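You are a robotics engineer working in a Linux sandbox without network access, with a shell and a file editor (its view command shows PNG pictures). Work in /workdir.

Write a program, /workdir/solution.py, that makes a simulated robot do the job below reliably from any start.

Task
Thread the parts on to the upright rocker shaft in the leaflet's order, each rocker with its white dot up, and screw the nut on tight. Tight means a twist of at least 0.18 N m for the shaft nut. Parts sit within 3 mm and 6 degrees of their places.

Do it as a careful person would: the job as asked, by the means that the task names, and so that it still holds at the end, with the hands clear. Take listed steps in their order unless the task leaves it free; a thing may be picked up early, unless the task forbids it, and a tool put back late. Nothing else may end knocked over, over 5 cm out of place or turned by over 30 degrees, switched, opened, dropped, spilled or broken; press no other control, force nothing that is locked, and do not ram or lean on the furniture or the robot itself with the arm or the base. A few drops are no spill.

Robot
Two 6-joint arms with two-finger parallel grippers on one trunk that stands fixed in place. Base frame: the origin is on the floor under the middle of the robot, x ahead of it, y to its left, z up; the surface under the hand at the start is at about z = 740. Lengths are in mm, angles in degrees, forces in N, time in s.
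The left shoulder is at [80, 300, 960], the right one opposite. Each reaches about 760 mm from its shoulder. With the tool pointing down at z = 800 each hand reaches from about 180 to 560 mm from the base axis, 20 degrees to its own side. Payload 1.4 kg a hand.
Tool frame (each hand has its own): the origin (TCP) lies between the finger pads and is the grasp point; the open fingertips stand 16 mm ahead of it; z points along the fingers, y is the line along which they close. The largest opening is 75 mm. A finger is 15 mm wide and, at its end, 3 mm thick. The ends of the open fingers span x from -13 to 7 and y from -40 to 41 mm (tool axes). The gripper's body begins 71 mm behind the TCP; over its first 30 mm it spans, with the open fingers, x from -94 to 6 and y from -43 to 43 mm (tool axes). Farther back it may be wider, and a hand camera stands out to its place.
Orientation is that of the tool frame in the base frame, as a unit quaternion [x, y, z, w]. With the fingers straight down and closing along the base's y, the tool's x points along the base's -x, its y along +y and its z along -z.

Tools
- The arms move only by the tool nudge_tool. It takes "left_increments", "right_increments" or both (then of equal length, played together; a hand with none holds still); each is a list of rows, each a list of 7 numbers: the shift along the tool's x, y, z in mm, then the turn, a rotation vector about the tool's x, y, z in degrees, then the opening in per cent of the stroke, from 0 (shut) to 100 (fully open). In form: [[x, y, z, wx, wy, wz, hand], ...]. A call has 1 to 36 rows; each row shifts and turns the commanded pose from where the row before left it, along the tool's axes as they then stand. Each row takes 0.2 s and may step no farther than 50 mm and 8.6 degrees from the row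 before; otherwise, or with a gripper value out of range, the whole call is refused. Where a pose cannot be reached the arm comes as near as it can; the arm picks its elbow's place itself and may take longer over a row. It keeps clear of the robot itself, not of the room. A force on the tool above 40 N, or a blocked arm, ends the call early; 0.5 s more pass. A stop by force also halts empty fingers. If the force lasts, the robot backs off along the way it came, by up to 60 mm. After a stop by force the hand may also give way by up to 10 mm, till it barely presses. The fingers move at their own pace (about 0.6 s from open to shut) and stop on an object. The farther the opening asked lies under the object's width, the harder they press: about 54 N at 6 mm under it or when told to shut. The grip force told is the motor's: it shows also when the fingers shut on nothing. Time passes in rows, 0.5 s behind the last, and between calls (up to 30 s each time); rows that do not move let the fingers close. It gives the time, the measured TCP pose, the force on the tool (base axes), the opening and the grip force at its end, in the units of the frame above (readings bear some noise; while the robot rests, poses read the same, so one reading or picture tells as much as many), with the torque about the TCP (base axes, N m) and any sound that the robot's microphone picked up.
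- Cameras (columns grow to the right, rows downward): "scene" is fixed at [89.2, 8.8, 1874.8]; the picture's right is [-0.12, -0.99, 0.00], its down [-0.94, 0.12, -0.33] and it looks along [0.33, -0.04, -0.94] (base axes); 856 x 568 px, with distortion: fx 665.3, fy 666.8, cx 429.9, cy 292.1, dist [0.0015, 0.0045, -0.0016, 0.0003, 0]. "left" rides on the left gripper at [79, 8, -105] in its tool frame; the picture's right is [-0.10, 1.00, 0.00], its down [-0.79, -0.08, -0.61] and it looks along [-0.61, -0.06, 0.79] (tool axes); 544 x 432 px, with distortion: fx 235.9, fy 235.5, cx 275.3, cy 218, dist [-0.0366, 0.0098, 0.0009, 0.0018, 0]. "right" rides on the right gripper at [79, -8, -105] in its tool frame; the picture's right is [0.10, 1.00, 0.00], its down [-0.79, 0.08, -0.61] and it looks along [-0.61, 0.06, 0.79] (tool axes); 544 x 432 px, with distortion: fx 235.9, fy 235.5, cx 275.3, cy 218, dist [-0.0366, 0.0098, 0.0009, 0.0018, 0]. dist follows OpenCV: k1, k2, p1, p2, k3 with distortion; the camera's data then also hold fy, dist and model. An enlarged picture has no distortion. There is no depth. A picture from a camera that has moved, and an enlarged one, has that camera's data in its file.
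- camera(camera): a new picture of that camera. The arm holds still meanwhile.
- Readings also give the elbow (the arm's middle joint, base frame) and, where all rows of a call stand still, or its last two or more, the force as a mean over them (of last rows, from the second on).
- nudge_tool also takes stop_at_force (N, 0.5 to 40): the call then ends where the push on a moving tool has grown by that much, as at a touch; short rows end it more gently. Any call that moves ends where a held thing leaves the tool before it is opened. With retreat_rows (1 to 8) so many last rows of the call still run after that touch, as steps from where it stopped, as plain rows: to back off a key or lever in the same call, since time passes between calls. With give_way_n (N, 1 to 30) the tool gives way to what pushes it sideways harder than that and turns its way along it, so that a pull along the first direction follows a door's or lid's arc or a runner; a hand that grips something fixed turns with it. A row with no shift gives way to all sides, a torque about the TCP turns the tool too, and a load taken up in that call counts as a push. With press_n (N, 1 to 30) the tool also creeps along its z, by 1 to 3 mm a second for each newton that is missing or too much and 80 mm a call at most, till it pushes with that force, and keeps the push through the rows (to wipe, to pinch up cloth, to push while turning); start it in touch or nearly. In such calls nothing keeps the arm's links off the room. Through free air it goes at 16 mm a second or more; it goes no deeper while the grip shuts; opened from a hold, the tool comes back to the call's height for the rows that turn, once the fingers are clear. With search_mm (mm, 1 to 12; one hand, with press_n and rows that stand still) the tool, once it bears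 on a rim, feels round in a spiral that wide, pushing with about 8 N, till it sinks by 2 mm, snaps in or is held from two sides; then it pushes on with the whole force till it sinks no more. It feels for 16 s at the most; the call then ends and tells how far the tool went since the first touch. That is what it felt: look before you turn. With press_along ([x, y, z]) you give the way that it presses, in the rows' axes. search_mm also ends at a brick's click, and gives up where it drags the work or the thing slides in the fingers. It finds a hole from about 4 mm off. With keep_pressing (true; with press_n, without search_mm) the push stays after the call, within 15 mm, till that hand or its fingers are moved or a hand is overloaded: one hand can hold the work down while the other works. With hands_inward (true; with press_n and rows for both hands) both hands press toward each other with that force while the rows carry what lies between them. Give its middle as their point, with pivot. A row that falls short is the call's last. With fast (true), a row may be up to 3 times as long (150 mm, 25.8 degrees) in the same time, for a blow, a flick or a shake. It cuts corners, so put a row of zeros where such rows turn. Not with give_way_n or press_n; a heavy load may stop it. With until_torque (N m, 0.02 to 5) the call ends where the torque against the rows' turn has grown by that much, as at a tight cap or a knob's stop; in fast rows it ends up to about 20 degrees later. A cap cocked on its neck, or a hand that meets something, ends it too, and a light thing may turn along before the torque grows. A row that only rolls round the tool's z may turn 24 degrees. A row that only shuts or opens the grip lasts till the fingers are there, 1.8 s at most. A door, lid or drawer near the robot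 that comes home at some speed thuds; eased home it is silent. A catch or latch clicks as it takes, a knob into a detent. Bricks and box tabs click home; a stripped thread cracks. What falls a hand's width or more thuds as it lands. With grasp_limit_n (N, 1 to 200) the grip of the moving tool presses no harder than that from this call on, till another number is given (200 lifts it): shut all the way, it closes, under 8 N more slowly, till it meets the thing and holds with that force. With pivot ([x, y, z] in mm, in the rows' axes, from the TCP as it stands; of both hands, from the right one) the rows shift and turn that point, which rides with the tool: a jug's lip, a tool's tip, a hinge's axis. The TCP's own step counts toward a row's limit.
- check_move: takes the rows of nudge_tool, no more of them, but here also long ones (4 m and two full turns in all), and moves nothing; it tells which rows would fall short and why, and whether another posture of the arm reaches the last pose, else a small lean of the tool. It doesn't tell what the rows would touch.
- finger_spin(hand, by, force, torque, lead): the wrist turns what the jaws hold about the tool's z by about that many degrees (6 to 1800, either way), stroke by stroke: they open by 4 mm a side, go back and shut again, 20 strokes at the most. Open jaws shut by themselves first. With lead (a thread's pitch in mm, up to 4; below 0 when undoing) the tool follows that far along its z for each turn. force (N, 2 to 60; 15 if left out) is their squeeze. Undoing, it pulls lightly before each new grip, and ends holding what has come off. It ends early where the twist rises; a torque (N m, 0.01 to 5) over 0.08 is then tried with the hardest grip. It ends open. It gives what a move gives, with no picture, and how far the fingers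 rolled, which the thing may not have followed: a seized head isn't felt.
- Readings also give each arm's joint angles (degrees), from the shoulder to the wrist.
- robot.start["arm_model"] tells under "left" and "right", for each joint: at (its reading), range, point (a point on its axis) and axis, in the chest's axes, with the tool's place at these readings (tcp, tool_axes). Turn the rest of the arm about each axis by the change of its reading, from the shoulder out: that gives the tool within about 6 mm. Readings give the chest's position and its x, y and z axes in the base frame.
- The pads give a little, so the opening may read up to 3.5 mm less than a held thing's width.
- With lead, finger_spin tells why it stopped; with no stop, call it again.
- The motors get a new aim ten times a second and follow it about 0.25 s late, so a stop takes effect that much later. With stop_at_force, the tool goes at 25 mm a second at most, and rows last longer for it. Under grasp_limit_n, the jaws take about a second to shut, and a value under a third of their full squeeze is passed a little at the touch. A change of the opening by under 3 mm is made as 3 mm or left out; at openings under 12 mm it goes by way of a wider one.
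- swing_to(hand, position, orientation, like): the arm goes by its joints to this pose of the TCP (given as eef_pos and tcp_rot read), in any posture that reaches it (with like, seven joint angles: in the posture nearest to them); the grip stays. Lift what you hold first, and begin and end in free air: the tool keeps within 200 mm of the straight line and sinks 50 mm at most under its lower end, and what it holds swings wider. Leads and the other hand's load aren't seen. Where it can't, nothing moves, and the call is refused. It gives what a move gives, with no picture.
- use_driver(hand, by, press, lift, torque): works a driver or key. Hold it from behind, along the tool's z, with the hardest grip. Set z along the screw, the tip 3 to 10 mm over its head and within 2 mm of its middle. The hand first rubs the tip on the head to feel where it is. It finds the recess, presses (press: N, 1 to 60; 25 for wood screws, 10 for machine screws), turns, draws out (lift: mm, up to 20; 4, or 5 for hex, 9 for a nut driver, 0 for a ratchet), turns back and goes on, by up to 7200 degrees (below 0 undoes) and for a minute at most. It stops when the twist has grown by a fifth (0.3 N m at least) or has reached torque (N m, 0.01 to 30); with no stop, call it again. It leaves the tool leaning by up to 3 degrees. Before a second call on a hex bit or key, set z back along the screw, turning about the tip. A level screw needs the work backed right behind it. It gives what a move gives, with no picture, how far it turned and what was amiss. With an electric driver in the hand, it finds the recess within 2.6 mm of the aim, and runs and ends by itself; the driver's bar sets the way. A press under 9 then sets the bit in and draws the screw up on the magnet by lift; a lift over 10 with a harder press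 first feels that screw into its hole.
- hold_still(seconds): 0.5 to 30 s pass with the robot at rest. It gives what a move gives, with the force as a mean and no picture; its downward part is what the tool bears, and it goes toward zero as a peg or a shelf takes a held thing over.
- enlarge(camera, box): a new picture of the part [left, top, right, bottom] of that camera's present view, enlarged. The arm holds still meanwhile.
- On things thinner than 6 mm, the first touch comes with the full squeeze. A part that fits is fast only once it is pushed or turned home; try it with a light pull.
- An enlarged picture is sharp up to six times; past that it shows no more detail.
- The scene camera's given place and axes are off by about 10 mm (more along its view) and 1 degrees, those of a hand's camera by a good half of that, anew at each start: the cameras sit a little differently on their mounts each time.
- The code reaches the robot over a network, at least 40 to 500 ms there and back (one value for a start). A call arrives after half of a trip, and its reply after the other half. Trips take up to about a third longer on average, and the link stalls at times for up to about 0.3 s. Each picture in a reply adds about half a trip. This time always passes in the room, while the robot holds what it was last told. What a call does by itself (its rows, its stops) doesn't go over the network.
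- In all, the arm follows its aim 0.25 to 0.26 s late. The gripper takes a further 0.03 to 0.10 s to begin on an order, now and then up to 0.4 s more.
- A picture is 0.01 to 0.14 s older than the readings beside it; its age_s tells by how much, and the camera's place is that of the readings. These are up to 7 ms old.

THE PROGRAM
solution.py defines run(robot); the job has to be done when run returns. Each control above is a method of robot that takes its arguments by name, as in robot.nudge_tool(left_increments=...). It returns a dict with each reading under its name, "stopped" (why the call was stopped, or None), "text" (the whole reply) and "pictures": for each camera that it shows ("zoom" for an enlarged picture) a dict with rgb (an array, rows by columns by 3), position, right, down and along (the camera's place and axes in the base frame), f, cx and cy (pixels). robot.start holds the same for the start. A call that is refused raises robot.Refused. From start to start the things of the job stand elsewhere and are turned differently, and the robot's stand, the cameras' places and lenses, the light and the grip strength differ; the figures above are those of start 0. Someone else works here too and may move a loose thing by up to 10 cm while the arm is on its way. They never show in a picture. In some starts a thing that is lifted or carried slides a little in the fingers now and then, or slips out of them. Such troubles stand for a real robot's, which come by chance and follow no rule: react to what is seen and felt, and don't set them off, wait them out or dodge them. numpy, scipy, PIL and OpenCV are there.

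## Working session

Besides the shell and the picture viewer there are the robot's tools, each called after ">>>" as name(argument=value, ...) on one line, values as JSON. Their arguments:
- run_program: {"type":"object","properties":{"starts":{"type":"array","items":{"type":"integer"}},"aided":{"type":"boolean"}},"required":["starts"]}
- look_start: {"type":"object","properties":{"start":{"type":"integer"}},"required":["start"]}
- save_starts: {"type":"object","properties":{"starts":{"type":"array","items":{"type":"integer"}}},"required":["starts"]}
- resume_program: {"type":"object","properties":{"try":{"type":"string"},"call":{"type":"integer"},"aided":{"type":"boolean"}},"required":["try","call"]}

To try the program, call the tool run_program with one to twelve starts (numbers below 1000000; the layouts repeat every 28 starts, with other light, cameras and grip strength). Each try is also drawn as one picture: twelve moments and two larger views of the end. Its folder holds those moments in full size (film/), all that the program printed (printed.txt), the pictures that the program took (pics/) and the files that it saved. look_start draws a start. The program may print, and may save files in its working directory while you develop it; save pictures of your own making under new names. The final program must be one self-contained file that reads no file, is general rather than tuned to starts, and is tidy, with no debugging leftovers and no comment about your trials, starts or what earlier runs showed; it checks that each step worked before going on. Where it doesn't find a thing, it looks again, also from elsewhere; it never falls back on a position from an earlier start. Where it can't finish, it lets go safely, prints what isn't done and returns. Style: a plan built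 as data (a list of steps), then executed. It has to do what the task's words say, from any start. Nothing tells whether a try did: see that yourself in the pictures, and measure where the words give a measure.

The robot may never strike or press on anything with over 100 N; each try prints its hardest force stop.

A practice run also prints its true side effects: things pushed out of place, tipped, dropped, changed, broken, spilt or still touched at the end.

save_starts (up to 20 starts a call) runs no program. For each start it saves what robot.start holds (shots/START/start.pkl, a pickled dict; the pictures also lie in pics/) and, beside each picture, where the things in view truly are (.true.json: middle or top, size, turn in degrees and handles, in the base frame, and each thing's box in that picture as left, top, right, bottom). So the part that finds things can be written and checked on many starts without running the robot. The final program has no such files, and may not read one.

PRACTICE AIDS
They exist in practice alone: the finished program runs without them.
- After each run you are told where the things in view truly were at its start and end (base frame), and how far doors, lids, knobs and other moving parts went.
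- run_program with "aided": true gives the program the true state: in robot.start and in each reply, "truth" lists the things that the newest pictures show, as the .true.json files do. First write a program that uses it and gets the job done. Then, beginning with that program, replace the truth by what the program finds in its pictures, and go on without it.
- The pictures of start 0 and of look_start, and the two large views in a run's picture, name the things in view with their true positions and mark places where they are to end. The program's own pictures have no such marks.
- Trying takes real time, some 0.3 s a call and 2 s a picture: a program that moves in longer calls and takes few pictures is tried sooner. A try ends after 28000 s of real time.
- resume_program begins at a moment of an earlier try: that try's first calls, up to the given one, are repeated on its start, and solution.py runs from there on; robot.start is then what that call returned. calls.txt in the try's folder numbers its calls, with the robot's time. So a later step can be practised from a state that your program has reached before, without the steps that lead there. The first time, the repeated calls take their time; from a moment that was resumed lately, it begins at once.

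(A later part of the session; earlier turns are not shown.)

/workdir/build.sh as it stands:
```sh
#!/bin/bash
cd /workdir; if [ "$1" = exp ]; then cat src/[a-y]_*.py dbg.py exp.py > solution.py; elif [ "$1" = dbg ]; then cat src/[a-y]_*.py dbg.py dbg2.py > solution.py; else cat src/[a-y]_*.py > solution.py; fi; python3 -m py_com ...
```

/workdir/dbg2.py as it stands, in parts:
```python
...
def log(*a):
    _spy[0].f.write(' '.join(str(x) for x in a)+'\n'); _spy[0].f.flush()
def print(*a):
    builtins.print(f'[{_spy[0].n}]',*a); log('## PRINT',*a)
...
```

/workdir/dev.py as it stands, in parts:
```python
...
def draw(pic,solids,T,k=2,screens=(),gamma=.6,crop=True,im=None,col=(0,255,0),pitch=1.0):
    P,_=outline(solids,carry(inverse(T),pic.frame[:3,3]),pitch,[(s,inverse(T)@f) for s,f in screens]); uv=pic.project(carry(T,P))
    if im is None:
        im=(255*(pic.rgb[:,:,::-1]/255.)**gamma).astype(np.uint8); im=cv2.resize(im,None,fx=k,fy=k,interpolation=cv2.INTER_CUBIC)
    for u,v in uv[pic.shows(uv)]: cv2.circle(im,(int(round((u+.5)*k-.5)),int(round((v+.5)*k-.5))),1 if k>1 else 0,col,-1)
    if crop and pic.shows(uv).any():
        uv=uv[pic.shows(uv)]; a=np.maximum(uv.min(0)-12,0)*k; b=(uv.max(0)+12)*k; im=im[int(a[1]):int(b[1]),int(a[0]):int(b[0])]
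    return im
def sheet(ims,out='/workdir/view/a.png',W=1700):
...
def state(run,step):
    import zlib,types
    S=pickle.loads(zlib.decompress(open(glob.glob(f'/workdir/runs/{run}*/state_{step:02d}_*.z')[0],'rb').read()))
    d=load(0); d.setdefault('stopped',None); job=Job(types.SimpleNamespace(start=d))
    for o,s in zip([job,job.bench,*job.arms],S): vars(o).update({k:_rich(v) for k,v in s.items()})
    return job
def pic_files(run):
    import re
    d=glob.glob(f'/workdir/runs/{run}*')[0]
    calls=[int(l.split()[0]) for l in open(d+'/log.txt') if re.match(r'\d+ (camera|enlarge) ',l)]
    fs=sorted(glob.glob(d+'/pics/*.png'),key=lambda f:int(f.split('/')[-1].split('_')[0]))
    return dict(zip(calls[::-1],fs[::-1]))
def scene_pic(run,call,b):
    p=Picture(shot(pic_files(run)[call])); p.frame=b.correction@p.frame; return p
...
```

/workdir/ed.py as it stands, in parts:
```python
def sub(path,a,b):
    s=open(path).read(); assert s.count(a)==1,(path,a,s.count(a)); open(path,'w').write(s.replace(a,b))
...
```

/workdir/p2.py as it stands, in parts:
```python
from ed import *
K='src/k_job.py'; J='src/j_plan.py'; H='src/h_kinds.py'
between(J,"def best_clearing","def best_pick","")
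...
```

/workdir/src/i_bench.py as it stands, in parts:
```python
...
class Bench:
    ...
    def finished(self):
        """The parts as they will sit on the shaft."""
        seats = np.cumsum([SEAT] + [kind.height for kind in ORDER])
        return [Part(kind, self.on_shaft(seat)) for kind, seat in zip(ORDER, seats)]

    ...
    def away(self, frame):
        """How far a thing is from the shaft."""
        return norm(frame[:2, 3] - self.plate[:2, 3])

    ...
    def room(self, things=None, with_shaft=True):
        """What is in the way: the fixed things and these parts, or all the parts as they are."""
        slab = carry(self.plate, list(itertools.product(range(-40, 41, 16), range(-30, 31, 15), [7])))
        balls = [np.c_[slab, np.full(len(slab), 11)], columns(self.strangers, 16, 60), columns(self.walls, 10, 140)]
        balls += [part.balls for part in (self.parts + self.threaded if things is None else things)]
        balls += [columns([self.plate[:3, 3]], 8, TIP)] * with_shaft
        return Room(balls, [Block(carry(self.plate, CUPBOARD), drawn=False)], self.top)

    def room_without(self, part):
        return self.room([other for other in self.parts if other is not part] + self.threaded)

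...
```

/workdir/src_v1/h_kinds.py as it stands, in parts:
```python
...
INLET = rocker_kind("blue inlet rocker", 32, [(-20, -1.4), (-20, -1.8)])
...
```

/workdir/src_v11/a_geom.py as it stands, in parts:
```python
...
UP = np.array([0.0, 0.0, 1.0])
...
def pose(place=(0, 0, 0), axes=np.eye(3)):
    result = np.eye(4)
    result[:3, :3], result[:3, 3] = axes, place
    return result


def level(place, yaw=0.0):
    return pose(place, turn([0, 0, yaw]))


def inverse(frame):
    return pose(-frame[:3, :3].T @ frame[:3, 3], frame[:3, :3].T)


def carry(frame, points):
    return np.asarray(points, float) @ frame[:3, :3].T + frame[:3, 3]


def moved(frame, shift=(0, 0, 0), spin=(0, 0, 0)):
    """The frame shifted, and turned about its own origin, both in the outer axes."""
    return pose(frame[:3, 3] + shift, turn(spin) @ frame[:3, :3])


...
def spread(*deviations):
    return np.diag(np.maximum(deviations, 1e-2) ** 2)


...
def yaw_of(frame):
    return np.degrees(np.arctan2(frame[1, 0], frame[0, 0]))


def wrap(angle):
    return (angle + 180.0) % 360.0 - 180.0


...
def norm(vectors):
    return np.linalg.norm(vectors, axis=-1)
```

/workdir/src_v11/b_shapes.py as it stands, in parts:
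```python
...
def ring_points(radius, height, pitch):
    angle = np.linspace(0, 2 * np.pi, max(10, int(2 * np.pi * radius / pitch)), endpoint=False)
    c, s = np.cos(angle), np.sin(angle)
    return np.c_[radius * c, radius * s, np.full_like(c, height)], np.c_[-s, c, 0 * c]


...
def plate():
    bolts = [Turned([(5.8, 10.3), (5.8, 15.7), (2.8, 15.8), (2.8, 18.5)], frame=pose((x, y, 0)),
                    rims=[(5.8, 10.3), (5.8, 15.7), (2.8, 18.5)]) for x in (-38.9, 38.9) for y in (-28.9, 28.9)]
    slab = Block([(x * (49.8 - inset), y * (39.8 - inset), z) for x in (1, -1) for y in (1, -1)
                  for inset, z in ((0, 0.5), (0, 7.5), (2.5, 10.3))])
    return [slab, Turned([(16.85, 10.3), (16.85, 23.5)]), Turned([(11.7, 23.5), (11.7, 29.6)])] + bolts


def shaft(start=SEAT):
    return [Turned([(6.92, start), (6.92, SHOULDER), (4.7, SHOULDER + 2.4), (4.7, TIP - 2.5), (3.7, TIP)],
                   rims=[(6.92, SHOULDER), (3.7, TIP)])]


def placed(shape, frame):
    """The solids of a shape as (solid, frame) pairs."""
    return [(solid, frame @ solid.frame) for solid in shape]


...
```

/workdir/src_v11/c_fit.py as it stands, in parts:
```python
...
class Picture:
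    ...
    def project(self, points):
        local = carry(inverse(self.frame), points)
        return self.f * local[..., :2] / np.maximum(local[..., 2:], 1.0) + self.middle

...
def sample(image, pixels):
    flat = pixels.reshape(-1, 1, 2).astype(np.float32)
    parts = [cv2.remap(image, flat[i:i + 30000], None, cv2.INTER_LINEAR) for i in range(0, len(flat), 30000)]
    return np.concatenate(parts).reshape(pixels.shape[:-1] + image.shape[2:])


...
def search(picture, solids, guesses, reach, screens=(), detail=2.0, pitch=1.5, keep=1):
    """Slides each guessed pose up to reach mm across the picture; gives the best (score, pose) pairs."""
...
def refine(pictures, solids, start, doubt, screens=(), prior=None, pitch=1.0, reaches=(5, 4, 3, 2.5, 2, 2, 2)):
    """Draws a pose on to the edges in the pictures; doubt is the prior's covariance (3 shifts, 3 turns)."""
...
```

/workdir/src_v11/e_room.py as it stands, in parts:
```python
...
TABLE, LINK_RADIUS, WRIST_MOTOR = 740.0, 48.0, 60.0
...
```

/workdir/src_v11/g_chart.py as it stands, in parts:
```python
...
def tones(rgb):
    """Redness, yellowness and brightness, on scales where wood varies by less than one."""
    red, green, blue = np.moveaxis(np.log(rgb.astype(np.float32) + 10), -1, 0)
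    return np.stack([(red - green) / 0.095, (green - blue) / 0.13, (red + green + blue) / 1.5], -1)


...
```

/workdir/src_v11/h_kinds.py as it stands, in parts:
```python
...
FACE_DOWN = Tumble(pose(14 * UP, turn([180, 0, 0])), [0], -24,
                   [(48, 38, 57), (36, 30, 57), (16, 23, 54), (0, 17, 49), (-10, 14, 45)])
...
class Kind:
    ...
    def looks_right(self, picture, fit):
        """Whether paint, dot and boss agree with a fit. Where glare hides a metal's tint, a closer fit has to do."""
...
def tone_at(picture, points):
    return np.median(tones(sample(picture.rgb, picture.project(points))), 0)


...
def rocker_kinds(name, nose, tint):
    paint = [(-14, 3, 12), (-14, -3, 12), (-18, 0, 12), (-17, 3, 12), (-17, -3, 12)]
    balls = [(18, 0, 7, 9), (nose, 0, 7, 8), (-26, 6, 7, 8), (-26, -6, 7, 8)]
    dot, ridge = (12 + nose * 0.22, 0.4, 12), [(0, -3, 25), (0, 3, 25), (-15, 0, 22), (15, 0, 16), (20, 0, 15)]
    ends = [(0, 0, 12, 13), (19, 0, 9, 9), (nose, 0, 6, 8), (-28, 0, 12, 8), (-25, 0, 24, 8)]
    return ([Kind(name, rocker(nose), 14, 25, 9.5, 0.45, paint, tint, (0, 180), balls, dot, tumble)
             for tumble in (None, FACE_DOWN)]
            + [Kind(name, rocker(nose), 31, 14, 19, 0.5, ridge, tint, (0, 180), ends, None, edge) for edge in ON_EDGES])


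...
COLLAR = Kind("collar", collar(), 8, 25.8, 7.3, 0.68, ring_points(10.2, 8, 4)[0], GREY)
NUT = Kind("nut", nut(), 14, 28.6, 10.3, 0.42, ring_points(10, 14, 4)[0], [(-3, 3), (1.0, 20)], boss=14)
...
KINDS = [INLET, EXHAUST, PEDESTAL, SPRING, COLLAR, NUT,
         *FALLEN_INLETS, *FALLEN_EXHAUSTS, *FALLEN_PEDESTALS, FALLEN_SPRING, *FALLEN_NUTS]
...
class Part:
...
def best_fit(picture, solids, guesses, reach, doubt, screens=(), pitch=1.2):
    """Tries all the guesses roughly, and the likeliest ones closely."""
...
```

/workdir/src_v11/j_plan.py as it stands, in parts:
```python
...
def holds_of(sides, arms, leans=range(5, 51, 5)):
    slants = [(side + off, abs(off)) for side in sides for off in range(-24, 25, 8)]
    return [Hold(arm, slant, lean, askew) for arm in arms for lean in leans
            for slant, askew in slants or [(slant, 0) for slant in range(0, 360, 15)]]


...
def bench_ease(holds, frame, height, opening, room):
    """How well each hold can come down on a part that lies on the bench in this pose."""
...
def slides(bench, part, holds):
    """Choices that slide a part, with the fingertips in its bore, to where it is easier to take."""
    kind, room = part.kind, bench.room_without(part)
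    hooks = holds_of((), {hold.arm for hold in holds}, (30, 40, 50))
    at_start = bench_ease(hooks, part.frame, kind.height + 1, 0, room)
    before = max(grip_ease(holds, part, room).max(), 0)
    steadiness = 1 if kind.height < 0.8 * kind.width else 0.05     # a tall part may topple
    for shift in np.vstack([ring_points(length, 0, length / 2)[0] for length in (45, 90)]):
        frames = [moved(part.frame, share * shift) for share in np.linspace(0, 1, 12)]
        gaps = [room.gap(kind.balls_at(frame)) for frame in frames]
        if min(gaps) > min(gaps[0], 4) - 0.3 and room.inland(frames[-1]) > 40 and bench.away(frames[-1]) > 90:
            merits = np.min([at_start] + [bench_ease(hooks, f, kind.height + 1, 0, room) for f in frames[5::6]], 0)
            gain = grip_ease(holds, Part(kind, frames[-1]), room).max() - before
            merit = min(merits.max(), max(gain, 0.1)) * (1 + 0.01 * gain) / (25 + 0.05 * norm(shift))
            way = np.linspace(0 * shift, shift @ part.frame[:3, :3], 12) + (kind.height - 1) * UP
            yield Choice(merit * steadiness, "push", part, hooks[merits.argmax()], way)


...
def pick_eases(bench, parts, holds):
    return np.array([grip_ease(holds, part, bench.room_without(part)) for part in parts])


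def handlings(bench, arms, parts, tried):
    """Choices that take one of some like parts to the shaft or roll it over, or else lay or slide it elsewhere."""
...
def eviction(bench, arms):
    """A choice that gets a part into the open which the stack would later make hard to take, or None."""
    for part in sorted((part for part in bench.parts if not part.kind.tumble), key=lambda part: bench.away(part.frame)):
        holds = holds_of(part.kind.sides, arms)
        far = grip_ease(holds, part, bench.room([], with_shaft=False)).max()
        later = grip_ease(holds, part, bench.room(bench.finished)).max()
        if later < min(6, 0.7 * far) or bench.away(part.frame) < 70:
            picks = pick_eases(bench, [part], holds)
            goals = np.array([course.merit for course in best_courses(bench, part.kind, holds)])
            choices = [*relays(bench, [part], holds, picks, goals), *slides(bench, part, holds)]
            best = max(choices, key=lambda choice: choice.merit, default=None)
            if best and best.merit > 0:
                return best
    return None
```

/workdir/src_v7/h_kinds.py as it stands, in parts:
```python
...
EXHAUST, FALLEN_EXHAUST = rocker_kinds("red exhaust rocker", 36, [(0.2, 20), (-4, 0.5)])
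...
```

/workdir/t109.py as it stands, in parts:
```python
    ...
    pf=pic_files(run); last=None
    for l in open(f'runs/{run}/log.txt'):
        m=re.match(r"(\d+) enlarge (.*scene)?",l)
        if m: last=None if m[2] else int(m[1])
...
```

View /workdir/view/a.png

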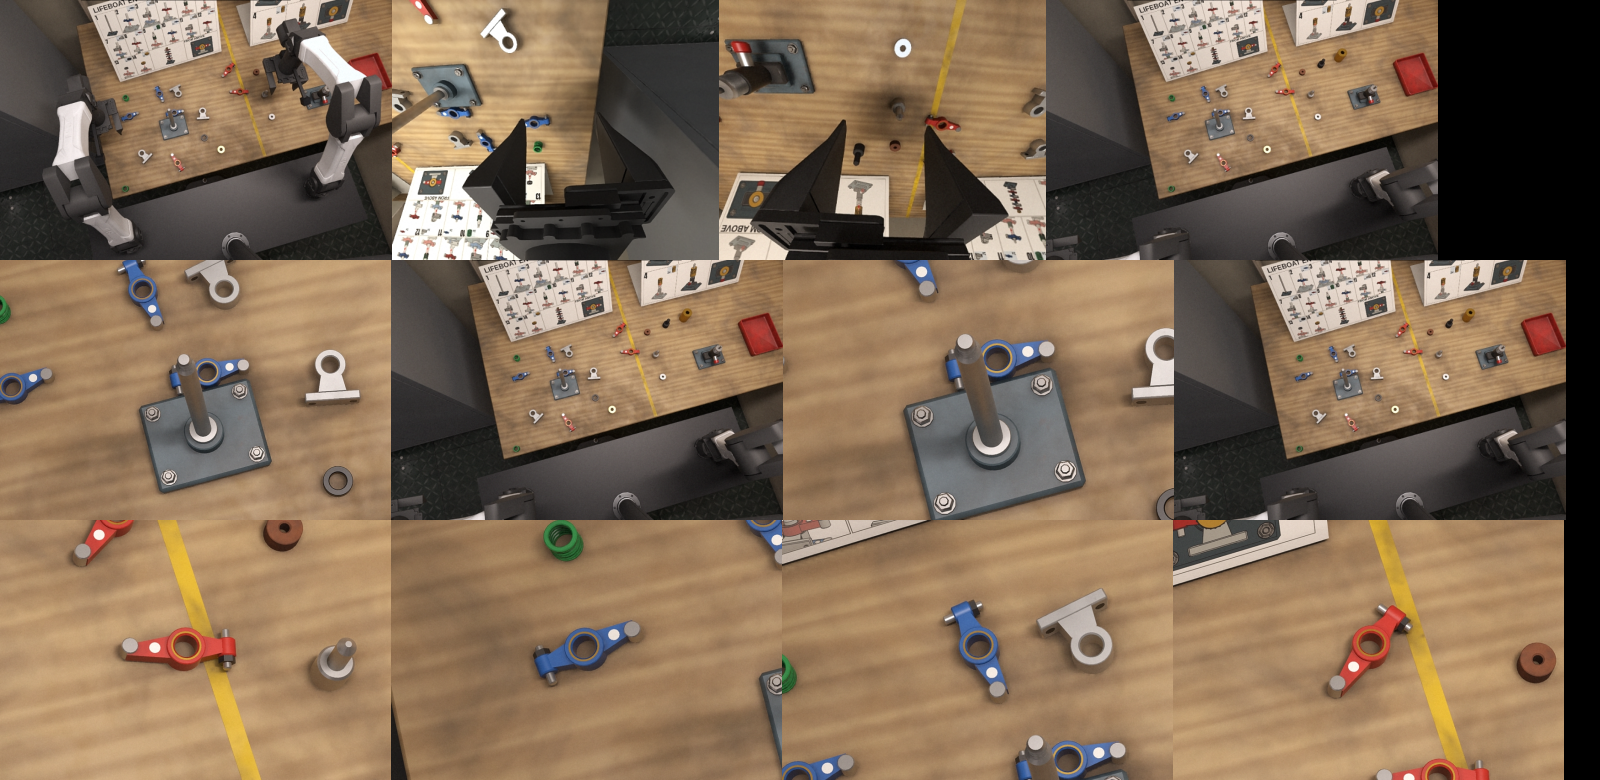

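>>> run_program(starts=[1040], aided=true)

```text
start 1040: the program ran to its end; ended at 256 s after 97 calls; force stops 0; side effects: none; picture: runs/088_start1040/film.png
truly, at the start (base frame, mm): inlet rocker middle [490.0, 239.0, 747.0], turned -82.0 degrees; shaft pedestal middle [535.0, 42.0, 749.0], turned 102.0 degrees; exhaust rocker middle [273.0, 112.0, 747.0], turned 20.0 degrees; spacer spring middle [563.0, 239.0, 750.0], turned 23.0 degrees; inlet rocker middle [458.0, 72.0, 747.0], turned -92.0 degrees; shaft pedestal middle [426.0, -29.0, 749.0], turned -101.0 degrees; exhaust rocker middle [474.0, -189.0, 747.0], turned 76.0 degrees; spacer spring middle [229.0, 314.0, 750.0], turned -19.0 degrees; inlet rocker middle [544.0, 109.0, 747.0], turned -170.0 degrees; shaft pedestal middle [330.0, 223.0, 749.0], turned -57.0 degrees; exhaust rocker middle [571.0, -174.0, 747.0], turned 127.0 degrees; end collar middle [336.0, -10.0, 744.0], turned 96.0 degrees; shaft nut middle [275.0, -58.0, 747.0], turned 142.0 degrees; new nozzle middle [435.0, -280.0, 767.0], turned 90.0 degrees; new spacer middle [345.0, -280.0, 746.0], turned 90.0 degrees; rusty spacer middle [535.0, -280.0, 746.0], turned 90.0 degrees
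truly, at the end (base frame, mm): inlet rocker middle [490.0, 239.0, 747.0], turned -82.0 degrees; shaft pedestal middle [535.0, 42.0, 749.0], turned 102.0 degrees; exhaust rocker middle [402.0, 296.0, 747.0], turned 89.0 degrees; spacer spring middle [563.0, 239.0, 750.0], turned 23.0 degrees; inlet rocker middle [458.0, 72.0, 747.0], turned -92.0 degrees; shaft pedestal middle [426.0, -29.0, 749.0], turned -101.0 degrees; exhaust rocker middle [459.0, -158.0, 747.0], turned 62.0 degrees; spacer spring middle [229.0, 314.0, 750.0], turned -19.0 degrees; inlet rocker middle [550.0, 306.0, 747.0], turned -91.0 degrees; shaft pedestal middle [330.0, 223.0, 749.0], turned -57.0 degrees; exhaust rocker middle [571.0, -174.0, 747.0], turned 127.0 degrees; end collar middle [336.0, -10.0, 744.0], turned 96.0 degrees; shaft nut middle [275.0, -58.0, 747.0], turned 142.0 degrees; scrap tray middle [405.0, -700.0, 755.0], turned -90.0 degrees; right spares cupboard door middle [479.0, 738.0, 920.0], turned to 0.0 degrees (shut 0.0, open 105.0); new spacer middle [345.0, -280.0, 746.0], turned 90.0 degrees
truly, parts that move: right spares cupboard door turns from 0 (shut) to 105 (open) degrees: 0 at the start, 0 to 0 on the way, 0 at the end
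[97] cpu 123
```

```bash
cd /workdir && grep "## lump.*blue\|## choice\|STEP\|PRINT" runs/088_start1040/log.txt | cut -c1-140; for d in runs/0[5-7]*; do s=${d##*start}; if [ $((s%28)) = 4 ] && [ -f $d/log.txt ]; then echo $d; grep "## choice" $d/log.txt | head -3 | cut -c1-130; fi; done; cat > t110.py <<'E'
from dev import *
job=state('088_start1040',4); b=job.bench
print(b.plate[:3,3],yaw_of(b.plate))
for p in b.parts:
    if b.away(p.frame)<80:
        print(p.kind.name,carry(inverse(b.plate),p.frame[:3,3]),yaw_of(p.frame))
        holds=holds_of(p.kind.sides,job.arms); print('pick',pick_eases(b,[p],holds).max())
        for leans in ([0],[10],[20],[30],[40],[50],[60]):
            hooks=holds_of((),job.arms,leans); e=bench_ease(hooks,p.frame,15,0,b.room_without(p)); h=hooks[e.argmax()]; print(leans,e.max().round(1),h.arm.name,wrap(h.slant+yaw_of(p.frame)).round())
        print([(round(c.merit,3),c.goal[-1].round()) for c in slides(b,p,holds)][:4])
E
python3 t110.py
```

```text
## STEP 0 clear the scene camera's view at call 0
## STEP 1 find the shaft at call 2
## lump [496. 248.] ('blue inlet rocker', array([494., 247.]), -81, 0)
## lump [556. 118.] ('blue inlet rocker', array([553., 117.]), -169, 0)
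## lump [468.  66.] ('blue inlet rocker FALLEN6', array([466.,  79.]), 89, 0)
## STEP 2 calibrate the arms at call 27
## STEP 3 find the parts at call 49
## STEP 4 make room round the shaft at call 49
## lump [554. 316.] ('blue inlet rocker', array([553., 315.]), -90, 0)
## PRINT cpu 123
runs/068_start508
## choice take blue inlet rocker [477. 241.] -82 left (8, 35, 8) m15.4 (12.3, -81.0, -81.0, 60.0, 0.0) cpu0.7
## choice take pedestal [425. -33.] -101 left (82, 30, 8) m11.1 (9.0, -6.7, -6.7, 60.0, 0.0) cpu0.4
## choice take red exhaust rocker [ 565. -177.] 128 right (180, 35, 0) m17.7 (14.0, 63.5, 91.7, 60.0, 0.0) cpu0.5
[412.38  94.4  740.  ] -88.94276140887033
blue inlet rocker [16.2  52.92  0.  ] 88.80300572491365
pick -1.106838834589567
[0] 6.0 left -76.0
[10] 3.8 left 29.0
[20] 2.1 right 89.0
[30] 4.9 right 74.0
[40] 4.7 right 74.0
[50] 7.1 right 104.0
[60] -3.7 left 59.0
[(np.float64(0.127), array([ 23., -38.,  13.])), (np.float64(0.213), array([-38., -23.,  13.])), (np.float64(0.004), array([-22., -39.,  13.])), (np.float64(0.178), array([ 79., -43.,  13.]))]
```

```bash
cd /workdir && grep -n "def search" -A32 src/c_fit.py; cat > t111.py <<'E'
from dev import *
import re
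run='088_start1040'; job=state(run,4); b=job.bench; pf=pic_files(run)
for l in open(f'runs/{run}/log.txt'):
    m=re.match(r"(\d+) enlarge",l)
    if m: last=int(m[1])
    if 'FALLEN6' in l: break
p=scene_pic(run,last,b); place=np.array([468,66,740.]); S=placed(shaft(),b.plate); ims=[]
for kind in (INLET,FALLEN_INLETS[0]):
    guesses=[level(place,y) for y in range(0,360,10)]
    for sc,rough in search(p,kind.solids,guesses,25,S,1.0,2.4,keep=4):
        turned=[moved(rough,spin=UP*a) for a in (-4,-2,0,2,4)]
        (_,start),=search(p,kind.solids,turned,2.5,S,4.0,1.56); f=refine([p],kind.solids,start,spread(20,20,0,0,0,20),S,pitch=1.2)
        print(KINDS.index(kind),round(sc,3),round(yaw_of(rough)),f.frame[:2,3],round(yaw_of(f.frame)),round(f.quality,2),kind.looks_right(p,f)); ims.append(draw(p,kind.solids,f.frame,1,S))
sheet(ims)
E
python3 t111.py
```

```text
79:def search(picture, solids, guesses, reach, screens=(), detail=2.0, pitch=1.5, keep=1):
80-    """Slides each guessed pose up to reach mm across the picture; gives the best (score, pose) pairs."""
81-    eye = picture.frame[:3, 3]
82-    scale = picture.scale(guesses[0][:3, 3])
83-    shrink = max(1, int(round(scale / detail)))
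84-    span = int(np.ceil(reach * scale / shrink))
85-    field = picture.grain(0.8, shrink) * (picture.hidden[::shrink, ::shrink, None] == 0)
86-    field = np.pad(field, ((2 * span + 1,) * 2,) * 2 + ((0, 0),))
87-    limit = np.array(field.shape[1::-1]) - 2 * span - 1
88-    results, known = [], {}
89-    for guess in guesses:
90-        key = tuple((carry(inverse(guess), eye) / norm(eye - guess[:3, 3]) * 6).round())
91-        if key not in known:
92-            known[key] = outline(solids, carry(inverse(guess), eye), pitch,
93-                                 [(s, inverse(guess) @ f) for s, f in screens])
94-        points, tangents = known[key]
95-        pixels, normals = picture.normals(carry(guess, points), tangents @ guess[:3, :3].T)
96-        corners = np.round(pixels / shrink).astype(int) + span + 1
97-        usable = ((corners >= 0) & (corners <= limit)).all(1)
98-        total = np.zeros((2 * span + 1,) * 2, np.float32)
99-        for (u, v), weight in zip(corners[usable], doubled(normals)[usable]):
100-            total += field[v:v + 2 * span + 1, u:u + 2 * span + 1] @ weight
101-        v, u = np.unravel_index(total.argmax(), total.shape)
102-        shift = np.array([u - span, v - span, 0]) * shrink / picture.scale(guess[:3, 3])
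103-        count = max(picture.shows(pixels).sum(), 0.5 * len(points), 1)
104-        results.append((total.max() / count, moved(guess, picture.frame[:3, :3] @ shift)))
105-    return sorted(results, key=lambda result: -result[0])[:keep]
106-
107-
108-def nearest_edges(picture, pixels, normals, reach):
109-    """For each pixel the offset along its normal to the likeliest edge, and how distinct that is."""
110-    offsets = np.arange(-reach - 0.5, reach + 0.6, 0.5)
111-    tensor = sample(picture.slopes(0.8), pixels[:, None] + offsets[:, None] * normals[:, None])
0 0.573 -90 [465.99  79.18] -91 0.66 False
0 0.472 90 [465.97  79.2 ] 89 0.53 False
0 0.451 -100 [466.15  79.06] -93 0.49 False
0 0.442 -130 [466.    79.16] -134 0.51 False
6 0.443 -90 [466.06  79.19] -90 0.48 False
6 0.385 90 [465.97  79.17] 89 0.49 True
6 0.376 -100 [465.98  79.17] -95 0.42 False
6 0.365 -110 [465.98  79.19] -110 0.4 False
```

```bash
cd /workdir && cat >> t111.py <<'E'
f=best_fit(p,INLET.solids,guesses,25,spread(20,20,0,0,0,20),S)
wood = tone_at(p, f.frame[:3, 3] * [1, 1, 0] + TABLE * UP + ring_points(48, 0, 5)[0])
print(tones(sample(p.rgb,p.project(carry(f.frame,INLET.paint))))-wood)
print(tones(sample(p.rgb,p.project(carry(f.frame,np.array([(14,4,12),(14,-4,12),(13,0,12),(24,0,12),(25,0,12),(24,2,12),(24,-2,12),(-26,0,13.5),(-26,3,13.5),(-26,-3,13.5),(0,10.8,14),(0,-10.8,14),(10.8,0,14),(-10.8,0,14)]))))) -wood)
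E
python3 t111.py | tail -19; grep -n "def outline" -A22 src/c_fit.py src/b_shapes.py | cut -d- -f3- ; grep -n "^def rocker" -A16 src/b_shapes.py
```

```text
[[-1.23 -1.6  -0.51]
 [ 0.07 -0.07 -0.81]
 [ 0.09 -0.06 -0.92]
 [-1.34 -1.68 -0.49]
 [ 0.16 -0.2  -0.88]]
[[-4.89 -4.74 -0.08]
 [-4.69 -4.57 -0.17]
 [-4.53 -4.86 -0.18]
 [-4.39 -4.56 -0.27]
 [-4.38 -4.59 -0.08]
 [-4.46 -4.75 -0.14]
 [-4.4  -4.69 -0.09]
 [-5.06 -4.96 -0.04]
 [-4.95 -4.83 -0.05]
 [-4.98 -4.98 -0.05]
 [-4.95 -4.75 -0.05]
 [-4.57 -4.83 -0.06]
 [-4.59 -4.76 -0.08]
 [-0.1  -0.16 -0.73]]
src/b_shapes.py:144:def outline(solids, eye, pitch, screens=()):
    """Points and tangents on those edges of the solids that can be seen from the eye."""
    points, tangents = [], []
    for solid, frame in solids:
        for p, t in solid.edges(carry(inverse(frame), eye), pitch):
            points.append(carry(frame, p))
            tangents.append(t @ frame[:3, :3].T)
    points, tangents = np.vstack(points), np.vstack(tangents)
    steps = np.r_[0.4, 0.8, 1.4, 2.2, 3.2, np.arange(4.5, 30, 2), np.arange(32, 90, 5)]
    for solid, frame in list(solids) + list(screens):
        back = inverse(frame)
        start = carry(back, points)
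        way = unit(carry(back, eye) - start)
        seen = ~solid.holds(start[:, None] + steps[:, None] * way[:, None]).any(1)
        points, tangents = points[seen], tangents[seen]
    return points, tangents

91:def rocker(nose):
92-    across = pose((-27, 0, 7), turn([-90, 0, 0]))
93-    return [bush(12.5, 14, 0.5, 1.0, [(12.5, 0.5), (12.5, 13.5), (7.4, 13), (7.4, 1), (8.5, 14), (9.7, 14)]),
94-            prism([(8, 7.7), (nose + 2.2, 5), (nose + 2.2, -2.1), (8, -7.8)], 2, 12),
95-            prism([(-8, 8), (-27, 3.6), (-27, -3.6), (-8, -8)], 2, 12),
96-            Turned([(5.3, 0.55), (5.3, 13.45)], frame=pose((nose, -0.5, 0))),
97-            Spot(3.6, pose((12 + nose * 0.22, 0.4, 12.05))),
98-            Turned([(6.1, -5.4), (6.1, 5.4)], frame=across),
99-            Turned([(4.9, 5.4), (4.9, 10)], frame=across, rims=[(4.9, 10)]),
100-            Turned([(2.8, -12.4), (2.8, 13.3)], frame=across)]
101-
102-
103-def pedestal():
104-    holes = [Spot(3.35, pose((x, y, 9), turn([90, 0, 0]))) for x in (-18, 18) for y in (-23.9, -32.1)]
105-    return [bush(13.6, 18, 0.6, 1.0, [(13.6, 0.6), (13, 18), (13.6, 17.4), (7.4, 1), (7.4, 17), (8.4, 18)]),
106-            prism([(9, -10), (12, -24), (-12, -24), (-9, -10)], 0, 18),
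107-            bevelled((24, 4, 9), 1.0, pose((0, -28, 9)))] + holes
```

```bash
cd /workdir && cat > t112.py <<'E'
from dev import *
job=state('088_start1040',4); b=job.bench
p=[p for p in b.parts if b.away(p.frame)<80][0]
def best(p,n,leans,others):
    hooks=holds_of((),job.arms,leans); e=bench_ease(hooks,p.frame,15,0,b.room(b.finished[:n]+others)); h=hooks[e.argmax()]; return f'{e.max():.1f}{h.arm.name[0]}{wrap(h.slant+yaw_of(p.frame)):.0f}'
for n in (0,4,8,11): print(n,[best(p,n,[l],[]) for l in range(-20,61,10)])
for x,y in [(0,54),(-16,54),(-40,54),(40,54),(64,0),(-64,0),(0,-54),(30,-54),(0,75),(0,100)]:
    q=Part(INLET,b.plate@pose((x,y,0))); print(x,y,[best(q,10,[l],[]) for l in range(-20,61,10)])
E
python3 t112.py
```

```text
0 ['3.4l74', '3.2l44', '6.0l-76', '3.8l29', '2.1r89', '4.9r74', '4.7r74', '7.1r104', '-3.7l59']
4 ['2.7l74', '3.2l44', '5.6l-76', '3.8l29', '-0.5l74', '2.2r89', '4.0l-106', '7.1r104', '-3.7l59']
8 ['1.7l74', '1.2l59', '-1.5l-76', '-2.0l89', '-0.9l-136', '-6.4l-136', '-4.8r-31', '1.7r119', '-3.7l59']
11 ['1.7l74', '1.2l59', '-1.5l-76', '-2.0l89', '-0.9l-136', '-6.4l-136', '-4.8r-31', '1.7r119', '-3.7l59']
0 54 ['1.9r-74', '1.1r-74', '-3.4l61', '-2.4l91', '-0.5l-134', '-6.1l-134', '-5.9l76', '-3.0l-119', '-3.1l61']
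-16 54 ['4.2l76', '0.1l76', '-3.4l-74', '-0.5l91', '-2.4l-134', '-6.9r91', '-1.8l76', '-3.4r106', '-16.1l-119']
-40 54 ['4.9l91', '4.7l91', '4.6l-29', '2.6l-29', '-2.5l91', '-3.0l-74', '-0.1r106', '4.9l-104', '-18.2r-29']
40 54 ['4.0l61', '3.3l61', '4.2l61', '1.3l-104', '1.7r76', '1.8r76', '1.7r76', '4.2r121', '-9.7l-119']
64 0 ['-2.1l-104', '-0.4r106', '-0.6r46', '-0.3l-149', '-1.7r151', '-7.2r151', '-1.2l-134', '6.7r91', '-5.4r-44']
-64 0 ['0.2l16', '1.1l16', '-7.9l31', '-0.2l-134', '-2.7l91', '-9.0l91', '-0.4l76', '8.5l-89', '-2.2l-104']
0 -54 ['-0.2l-59', '-1.1l91', '-5.4l91', '-2.4r166', '-0.4l76', '-6.9l76', '-4.0r151', '7.7l1', '-7.4l-119']
30 -54 ['-0.1r-74', '-2.2r1', '-0.4r166', '-4.6r166', '-4.0l76', '-3.9r-59', '-1.7l61', '8.8r31', '-1.6l46']
0 75 ['5.5l76', '6.9l76', '8.9l61', '11.4l-89', '13.3l-89', '14.7r76', '13.9r76', '10.9r76', '-5.1l61']
0 100 ['4.3l76', '6.9l76', '7.1l76', '11.9l-44', '14.0l-44', '14.7l-59', '14.0r61', '11.0r61', '-10.4l61']
```

```bash
cd /workdir && python3 - <<'E'
from ed import sub
sub('src/h_kinds.py',"    paint = [(-14, 3, 12), (-14, -3, 12), (-18, 0, 12), (-17, 3, 12), (-17, -3, 12)]\n",
"    paint = [(-19, 0, 12), (0, 11, 14), (0, -11, 14), *itertools.product((-14.5, 14), (-4, 0, 4), [12])]\n")
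sub('src/j_plan.py',"""    for part in sorted((part for part in bench.parts if not part.kind.tumble), key=lambda part: bench.away(part.frame)):
""","""    flat = [part for part in bench.parts if part.kind.tumble is None or part.kind.tumble is FACE_DOWN]
    for part in sorted(flat, key=lambda part: bench.away(part.frame)):
""")
sub('src/j_plan.py',"{hold.arm for hold in holds}, (30, 40, 50))","{hold.arm for hold in holds}, (-20, 0, 30, 40, 50))")
E
cat > t113.py <<'E'
from dev import *
import re,copy
from multiprocessing import Pool
OLD=np.array([(-14, 3, 12), (-14, -3, 12), (-18, 0, 12), (-17, 3, 12), (-17, -3, 12)],float)
def one(d):
    run=d.split('/')[1]; out=[]
    try: pf=pic_files(run); b=state(run,3).bench
    except Exception: return out
    last=None
    for l in open(d+'/log.txt'):
        m=re.match(r"(\d+) enlarge (.*scene)?",l)
        if m: last=int(m[1]) if m[2] else None
        m=re.match(r"## lump .*\('(blue|red)[a-z ]*(FALLEN\d*)?', array\(\[ *(-?\d+)\., +(-?\d+)\.\]\), (-?\d+)",l)
        if m and last in pf and (len(out)<6 or m[2]):
            kind=[[INLET,FALLEN_INLETS[0]],[EXHAUST,FALLEN_EXHAUSTS[0]]][m[1]=='red'][bool(m[2])]; p=scene_pic(run,last,b)
            f=best_fit(p,kind.solids,[level([int(m[3]),int(m[4]),740.],int(m[5]))],5,spread(20,20,0,0,0,20),placed(shaft(),b.plate))
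            o=copy.copy(kind); o.paint=OLD
            if f.quality>.45: out.append((run,KINDS.index(kind),bool(o.looks_right(p,f)),bool(kind.looks_right(p,f)),round(f.quality,2)))
    return out
from collections import Counter
ds={d.split('start')[1]+('' if d<'runs/06' and 0 else ''):d for d in sorted(glob.glob('runs/0[3-8]*')) if glob.glob(d+'/state_03*')}
with Pool(6) as pool: R=sum(pool.map(one,ds.values()),[])
print(len(ds),Counter(r[1:4] for r in R)); print([r for r in R if r[2]!=r[3]])
job=state('088_start1040',4); b=job.bench
p=[p for p in b.parts if b.away(p.frame)<80][0]; p.kind=INLET; p.frame=moved(p.frame,spin=180*UP); b.stack=b.finished[:8]
b.parts=[q for q in b.parts if q is p or q.kind in (NUT,COLLAR) or norm(q.frame[:2,3]-[540,45])<30]
C=sorted(handlings(b,job.arms,[p],[]),key=lambda c:-c.merit)[:3]; print([(c.how,round(c.merit,3),c.hold.arm.name,c.hold.lean) for c in C])
E
python3 t113.py
```

```text
80 Counter({(1, True, True): 70, (0, True, True): 67, (9, True, True): 5, (6, True, True): 1})
[]
[('push', np.float64(0.072), 'left', -20), ('push', np.float64(0.07), 'left', -20), ('push', np.float64(0.067), 'left', -20)]
```

```bash
cd /workdir; ./build.sh dbg; printf '\nPLAN[4]=Step("skip",lambda job:None)\n' >> solution.py
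```

```text
(no output)
```

>>> run_program(starts=[1040], aided=true)

```text
start 1040: the program ran to its end; ended at 1316 s after 662 calls; force stops 0; side effects: none; picture: runs/089_start1040/film.png
truly, at the start (base frame, mm): inlet rocker middle [490.0, 239.0, 747.0], turned -82.0 degrees; shaft pedestal middle [535.0, 42.0, 749.0], turned 102.0 degrees; exhaust rocker middle [273.0, 112.0, 747.0], turned 20.0 degrees; spacer spring middle [563.0, 239.0, 750.0], turned 23.0 degrees; inlet rocker middle [458.0, 72.0, 747.0], turned -92.0 degrees; shaft pedestal middle [426.0, -29.0, 749.0], turned -101.0 degrees; exhaust rocker middle [474.0, -189.0, 747.0], turned 76.0 degrees; spacer spring middle [229.0, 314.0, 750.0], turned -19.0 degrees; inlet rocker middle [544.0, 109.0, 747.0], turned -170.0 degrees; shaft pedestal middle [330.0, 223.0, 749.0], turned -57.0 degrees; exhaust rocker middle [571.0, -174.0, 747.0], turned 127.0 degrees; end collar middle [336.0, -10.0, 744.0], turned 96.0 degrees; shaft nut middle [275.0, -58.0, 747.0], turned 142.0 degrees; new nozzle middle [435.0, -280.0, 767.0], turned 90.0 degrees; new spacer middle [345.0, -280.0, 746.0], turned 90.0 degrees; rusty spacer middle [535.0, -280.0, 746.0], turned 90.0 degrees
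truly, at the end (base frame, mm): inlet rocker middle [405.0, 88.0, 777.0], turned -89.0 degrees; shaft pedestal middle [395.0, 90.0, 925.0], turned -90.0 degrees; exhaust rocker middle [406.0, 86.0, 875.0], turned -89.0 degrees; spacer spring middle [405.0, 90.0, 826.0], turned -26.0 degrees; inlet rocker middle [406.0, 87.0, 909.0], turned -89.0 degrees; shaft pedestal middle [395.0, 90.0, 793.0], turned -89.0 degrees; exhaust rocker middle [406.0, 86.0, 941.0], turned -89.0 degrees; inlet rocker middle [406.0, 88.0, 843.0], turned -92.0 degrees; shaft pedestal middle [396.0, 90.0, 859.0], turned -89.0 degrees; exhaust rocker middle [406.0, 86.0, 809.0], turned -90.0 degrees; end collar middle [405.0, 90.0, 952.0], turned 82.0 degrees; shaft nut middle [405.0, 90.0, 963.0], turned 149.0 degrees; new spacer middle [345.0, -280.0, 746.0], turned 90.0 degrees; scrap tray middle [405.0, -700.0, 755.0], turned -90.0 degrees; right spares cupboard door middle [479.0, 738.0, 920.0], turned to 0.0 degrees (shut 0.0, open 105.0)
truly, parts that move: right spares cupboard door turns from 0 (shut) to 105 (open) degrees: 0 at the start, 0 to 0 on the way, 0 at the end
[662] cpu 195
```

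```bash
cd /workdir && L=runs/089_start1040/log.txt; grep "## lump.*blue\|## choice.*blue\|leant\|hardest" $L | cut -c1-140; n=$(grep -n "choice push blue" $L | head -1 | cut -d: -f1); sed -n "$n,$((n+22))p" $L | grep " rows" | cut -c1-130; awk 'length>120{print FILENAME": "FNR}' src/*.py; ./build.sh; rm -rf src_v12; cp -r src src_v12; tail -5 solution.py
```

```text
## lump [496. 248.] ('blue inlet rocker', array([494., 247.]), -81, 0)
## lump [556. 118.] ('blue inlet rocker', array([553., 117.]), -169, 0)
## lump [468.  66.] ('blue inlet rocker', array([466.,  79.]), -91, 0)
## choice take blue inlet rocker [494. 247.] -81 left (8, 35, 8) m15.4 (12.3, -80.6, -80.6, 60.0, 0.0) cpu0.5
## choice lay blue inlet rocker [553. 117.] -169 left (204, 25, 24) m2.6 (array([406., -98.]), 120) cpu3.8
## lump [410. -98.] ('blue inlet rocker', array([408., -97.]), 121, 0)
## choice take blue inlet rocker [408. -97.] 121 right (188, 35, 8) m16.4 (13.8, 65.8, 100.9, 60.0, 0.0) cpu0.4
## choice push blue inlet rocker [466.  79.] -91 left (165, -20, 0) m0.1 [-23.  38.  13.] cpu4.4
## lump [500. 122.] ('blue inlet rocker', array([498.,  98.]), -94, 0)
## choice take blue inlet rocker [498.  98.] -94 right (172, 35, 8) m17.9 (14.5, 73.6, 86.3, 60.0, 0.0) cpu0.3
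350 t667.7 left rows1 g64 {'grasp_limit_n': 200} pos[93.7, 517.9, 1009.1] o48.4 gf0.1 F[0.3, -1.9, -1.6] T[0.04, 0.0, -0.01] heard
351 t675.6 left rows36 g64 {} pos[457.3, 79.7, 816.2] o48.4 gf0.0 F[-0.1, 0.8, 2.3] T[0.04, 0.0, -0.04] heard=None stop=None
352 t676.4 left rows1 g64 {} pos[457.3, 79.7, 816.3] o48.4 gf0.0 F[0.5, 0.6, 1.5] T[0.05, 0.0, -0.07] heard=None stop=None
354 t677.6 left rows1 g0 {} pos[456.9, 80.0, 814.9] o0.0 gf44.9 F[-1.3, 1.0, 1.0] T[0.09, -0.01, -0.08] heard=None stop=None
355 t679.2 left rows5 g0 {} pos[455.3, 78.0, 776.9] o0.0 gf44.1 F[-0.3, 1.1, 2.2] T[0.03, 0.02, 0.04] heard=None stop=None
357 t680.6 left rows3 g0 {} pos[457.0, 76.5, 766.0] o0.0 gf44.2 F[-4.6, 1.9, 1.9] T[0.03, 0.04, 0.03] heard=None stop=None
358 t681.8 left rows2 g0 {} pos[457.1, 76.4, 764.9] o0.0 gf44.3 F[0.7, -0.2, 2.6] T[0.09, 0.05, 0.0] heard=None stop=None
359 t682.8 left rows2 g0 {} pos[457.1, 76.4, 764.8] o0.0 gf44.8 F[-2.9, 1.8, 3.1] T[0.02, -0.04, -0.02] heard=None stop=None
360 t683.7 left rows2 g0 {} pos[457.0, 76.3, 764.8] o0.0 gf44.8 F[-0.2, 0.6, 3.9] T[0.08, -0.03, 0.0] heard=None stop=None
361 t684.7 left rows2 g0 {} pos[457.0, 76.3, 764.7] o0.0 gf44.5 F[0.0, 0.5, 4.4] T[0.06, 0.01, 0.0] heard=None stop=None
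362 t685.6 left rows2 g0 {} pos[457.0, 76.3, 764.6] o0.0 gf45.1 F[-1.5, 2.6, 5.6] T[0.06, -0.08, -0.02] heard=None stop=None
    job = Job(robot)
    for number, step in enumerate(PLAN):
        if not carry_out(job, step):
            print("Not done:", ", ".join(step.name for step in PLAN[number:]))
            return
```

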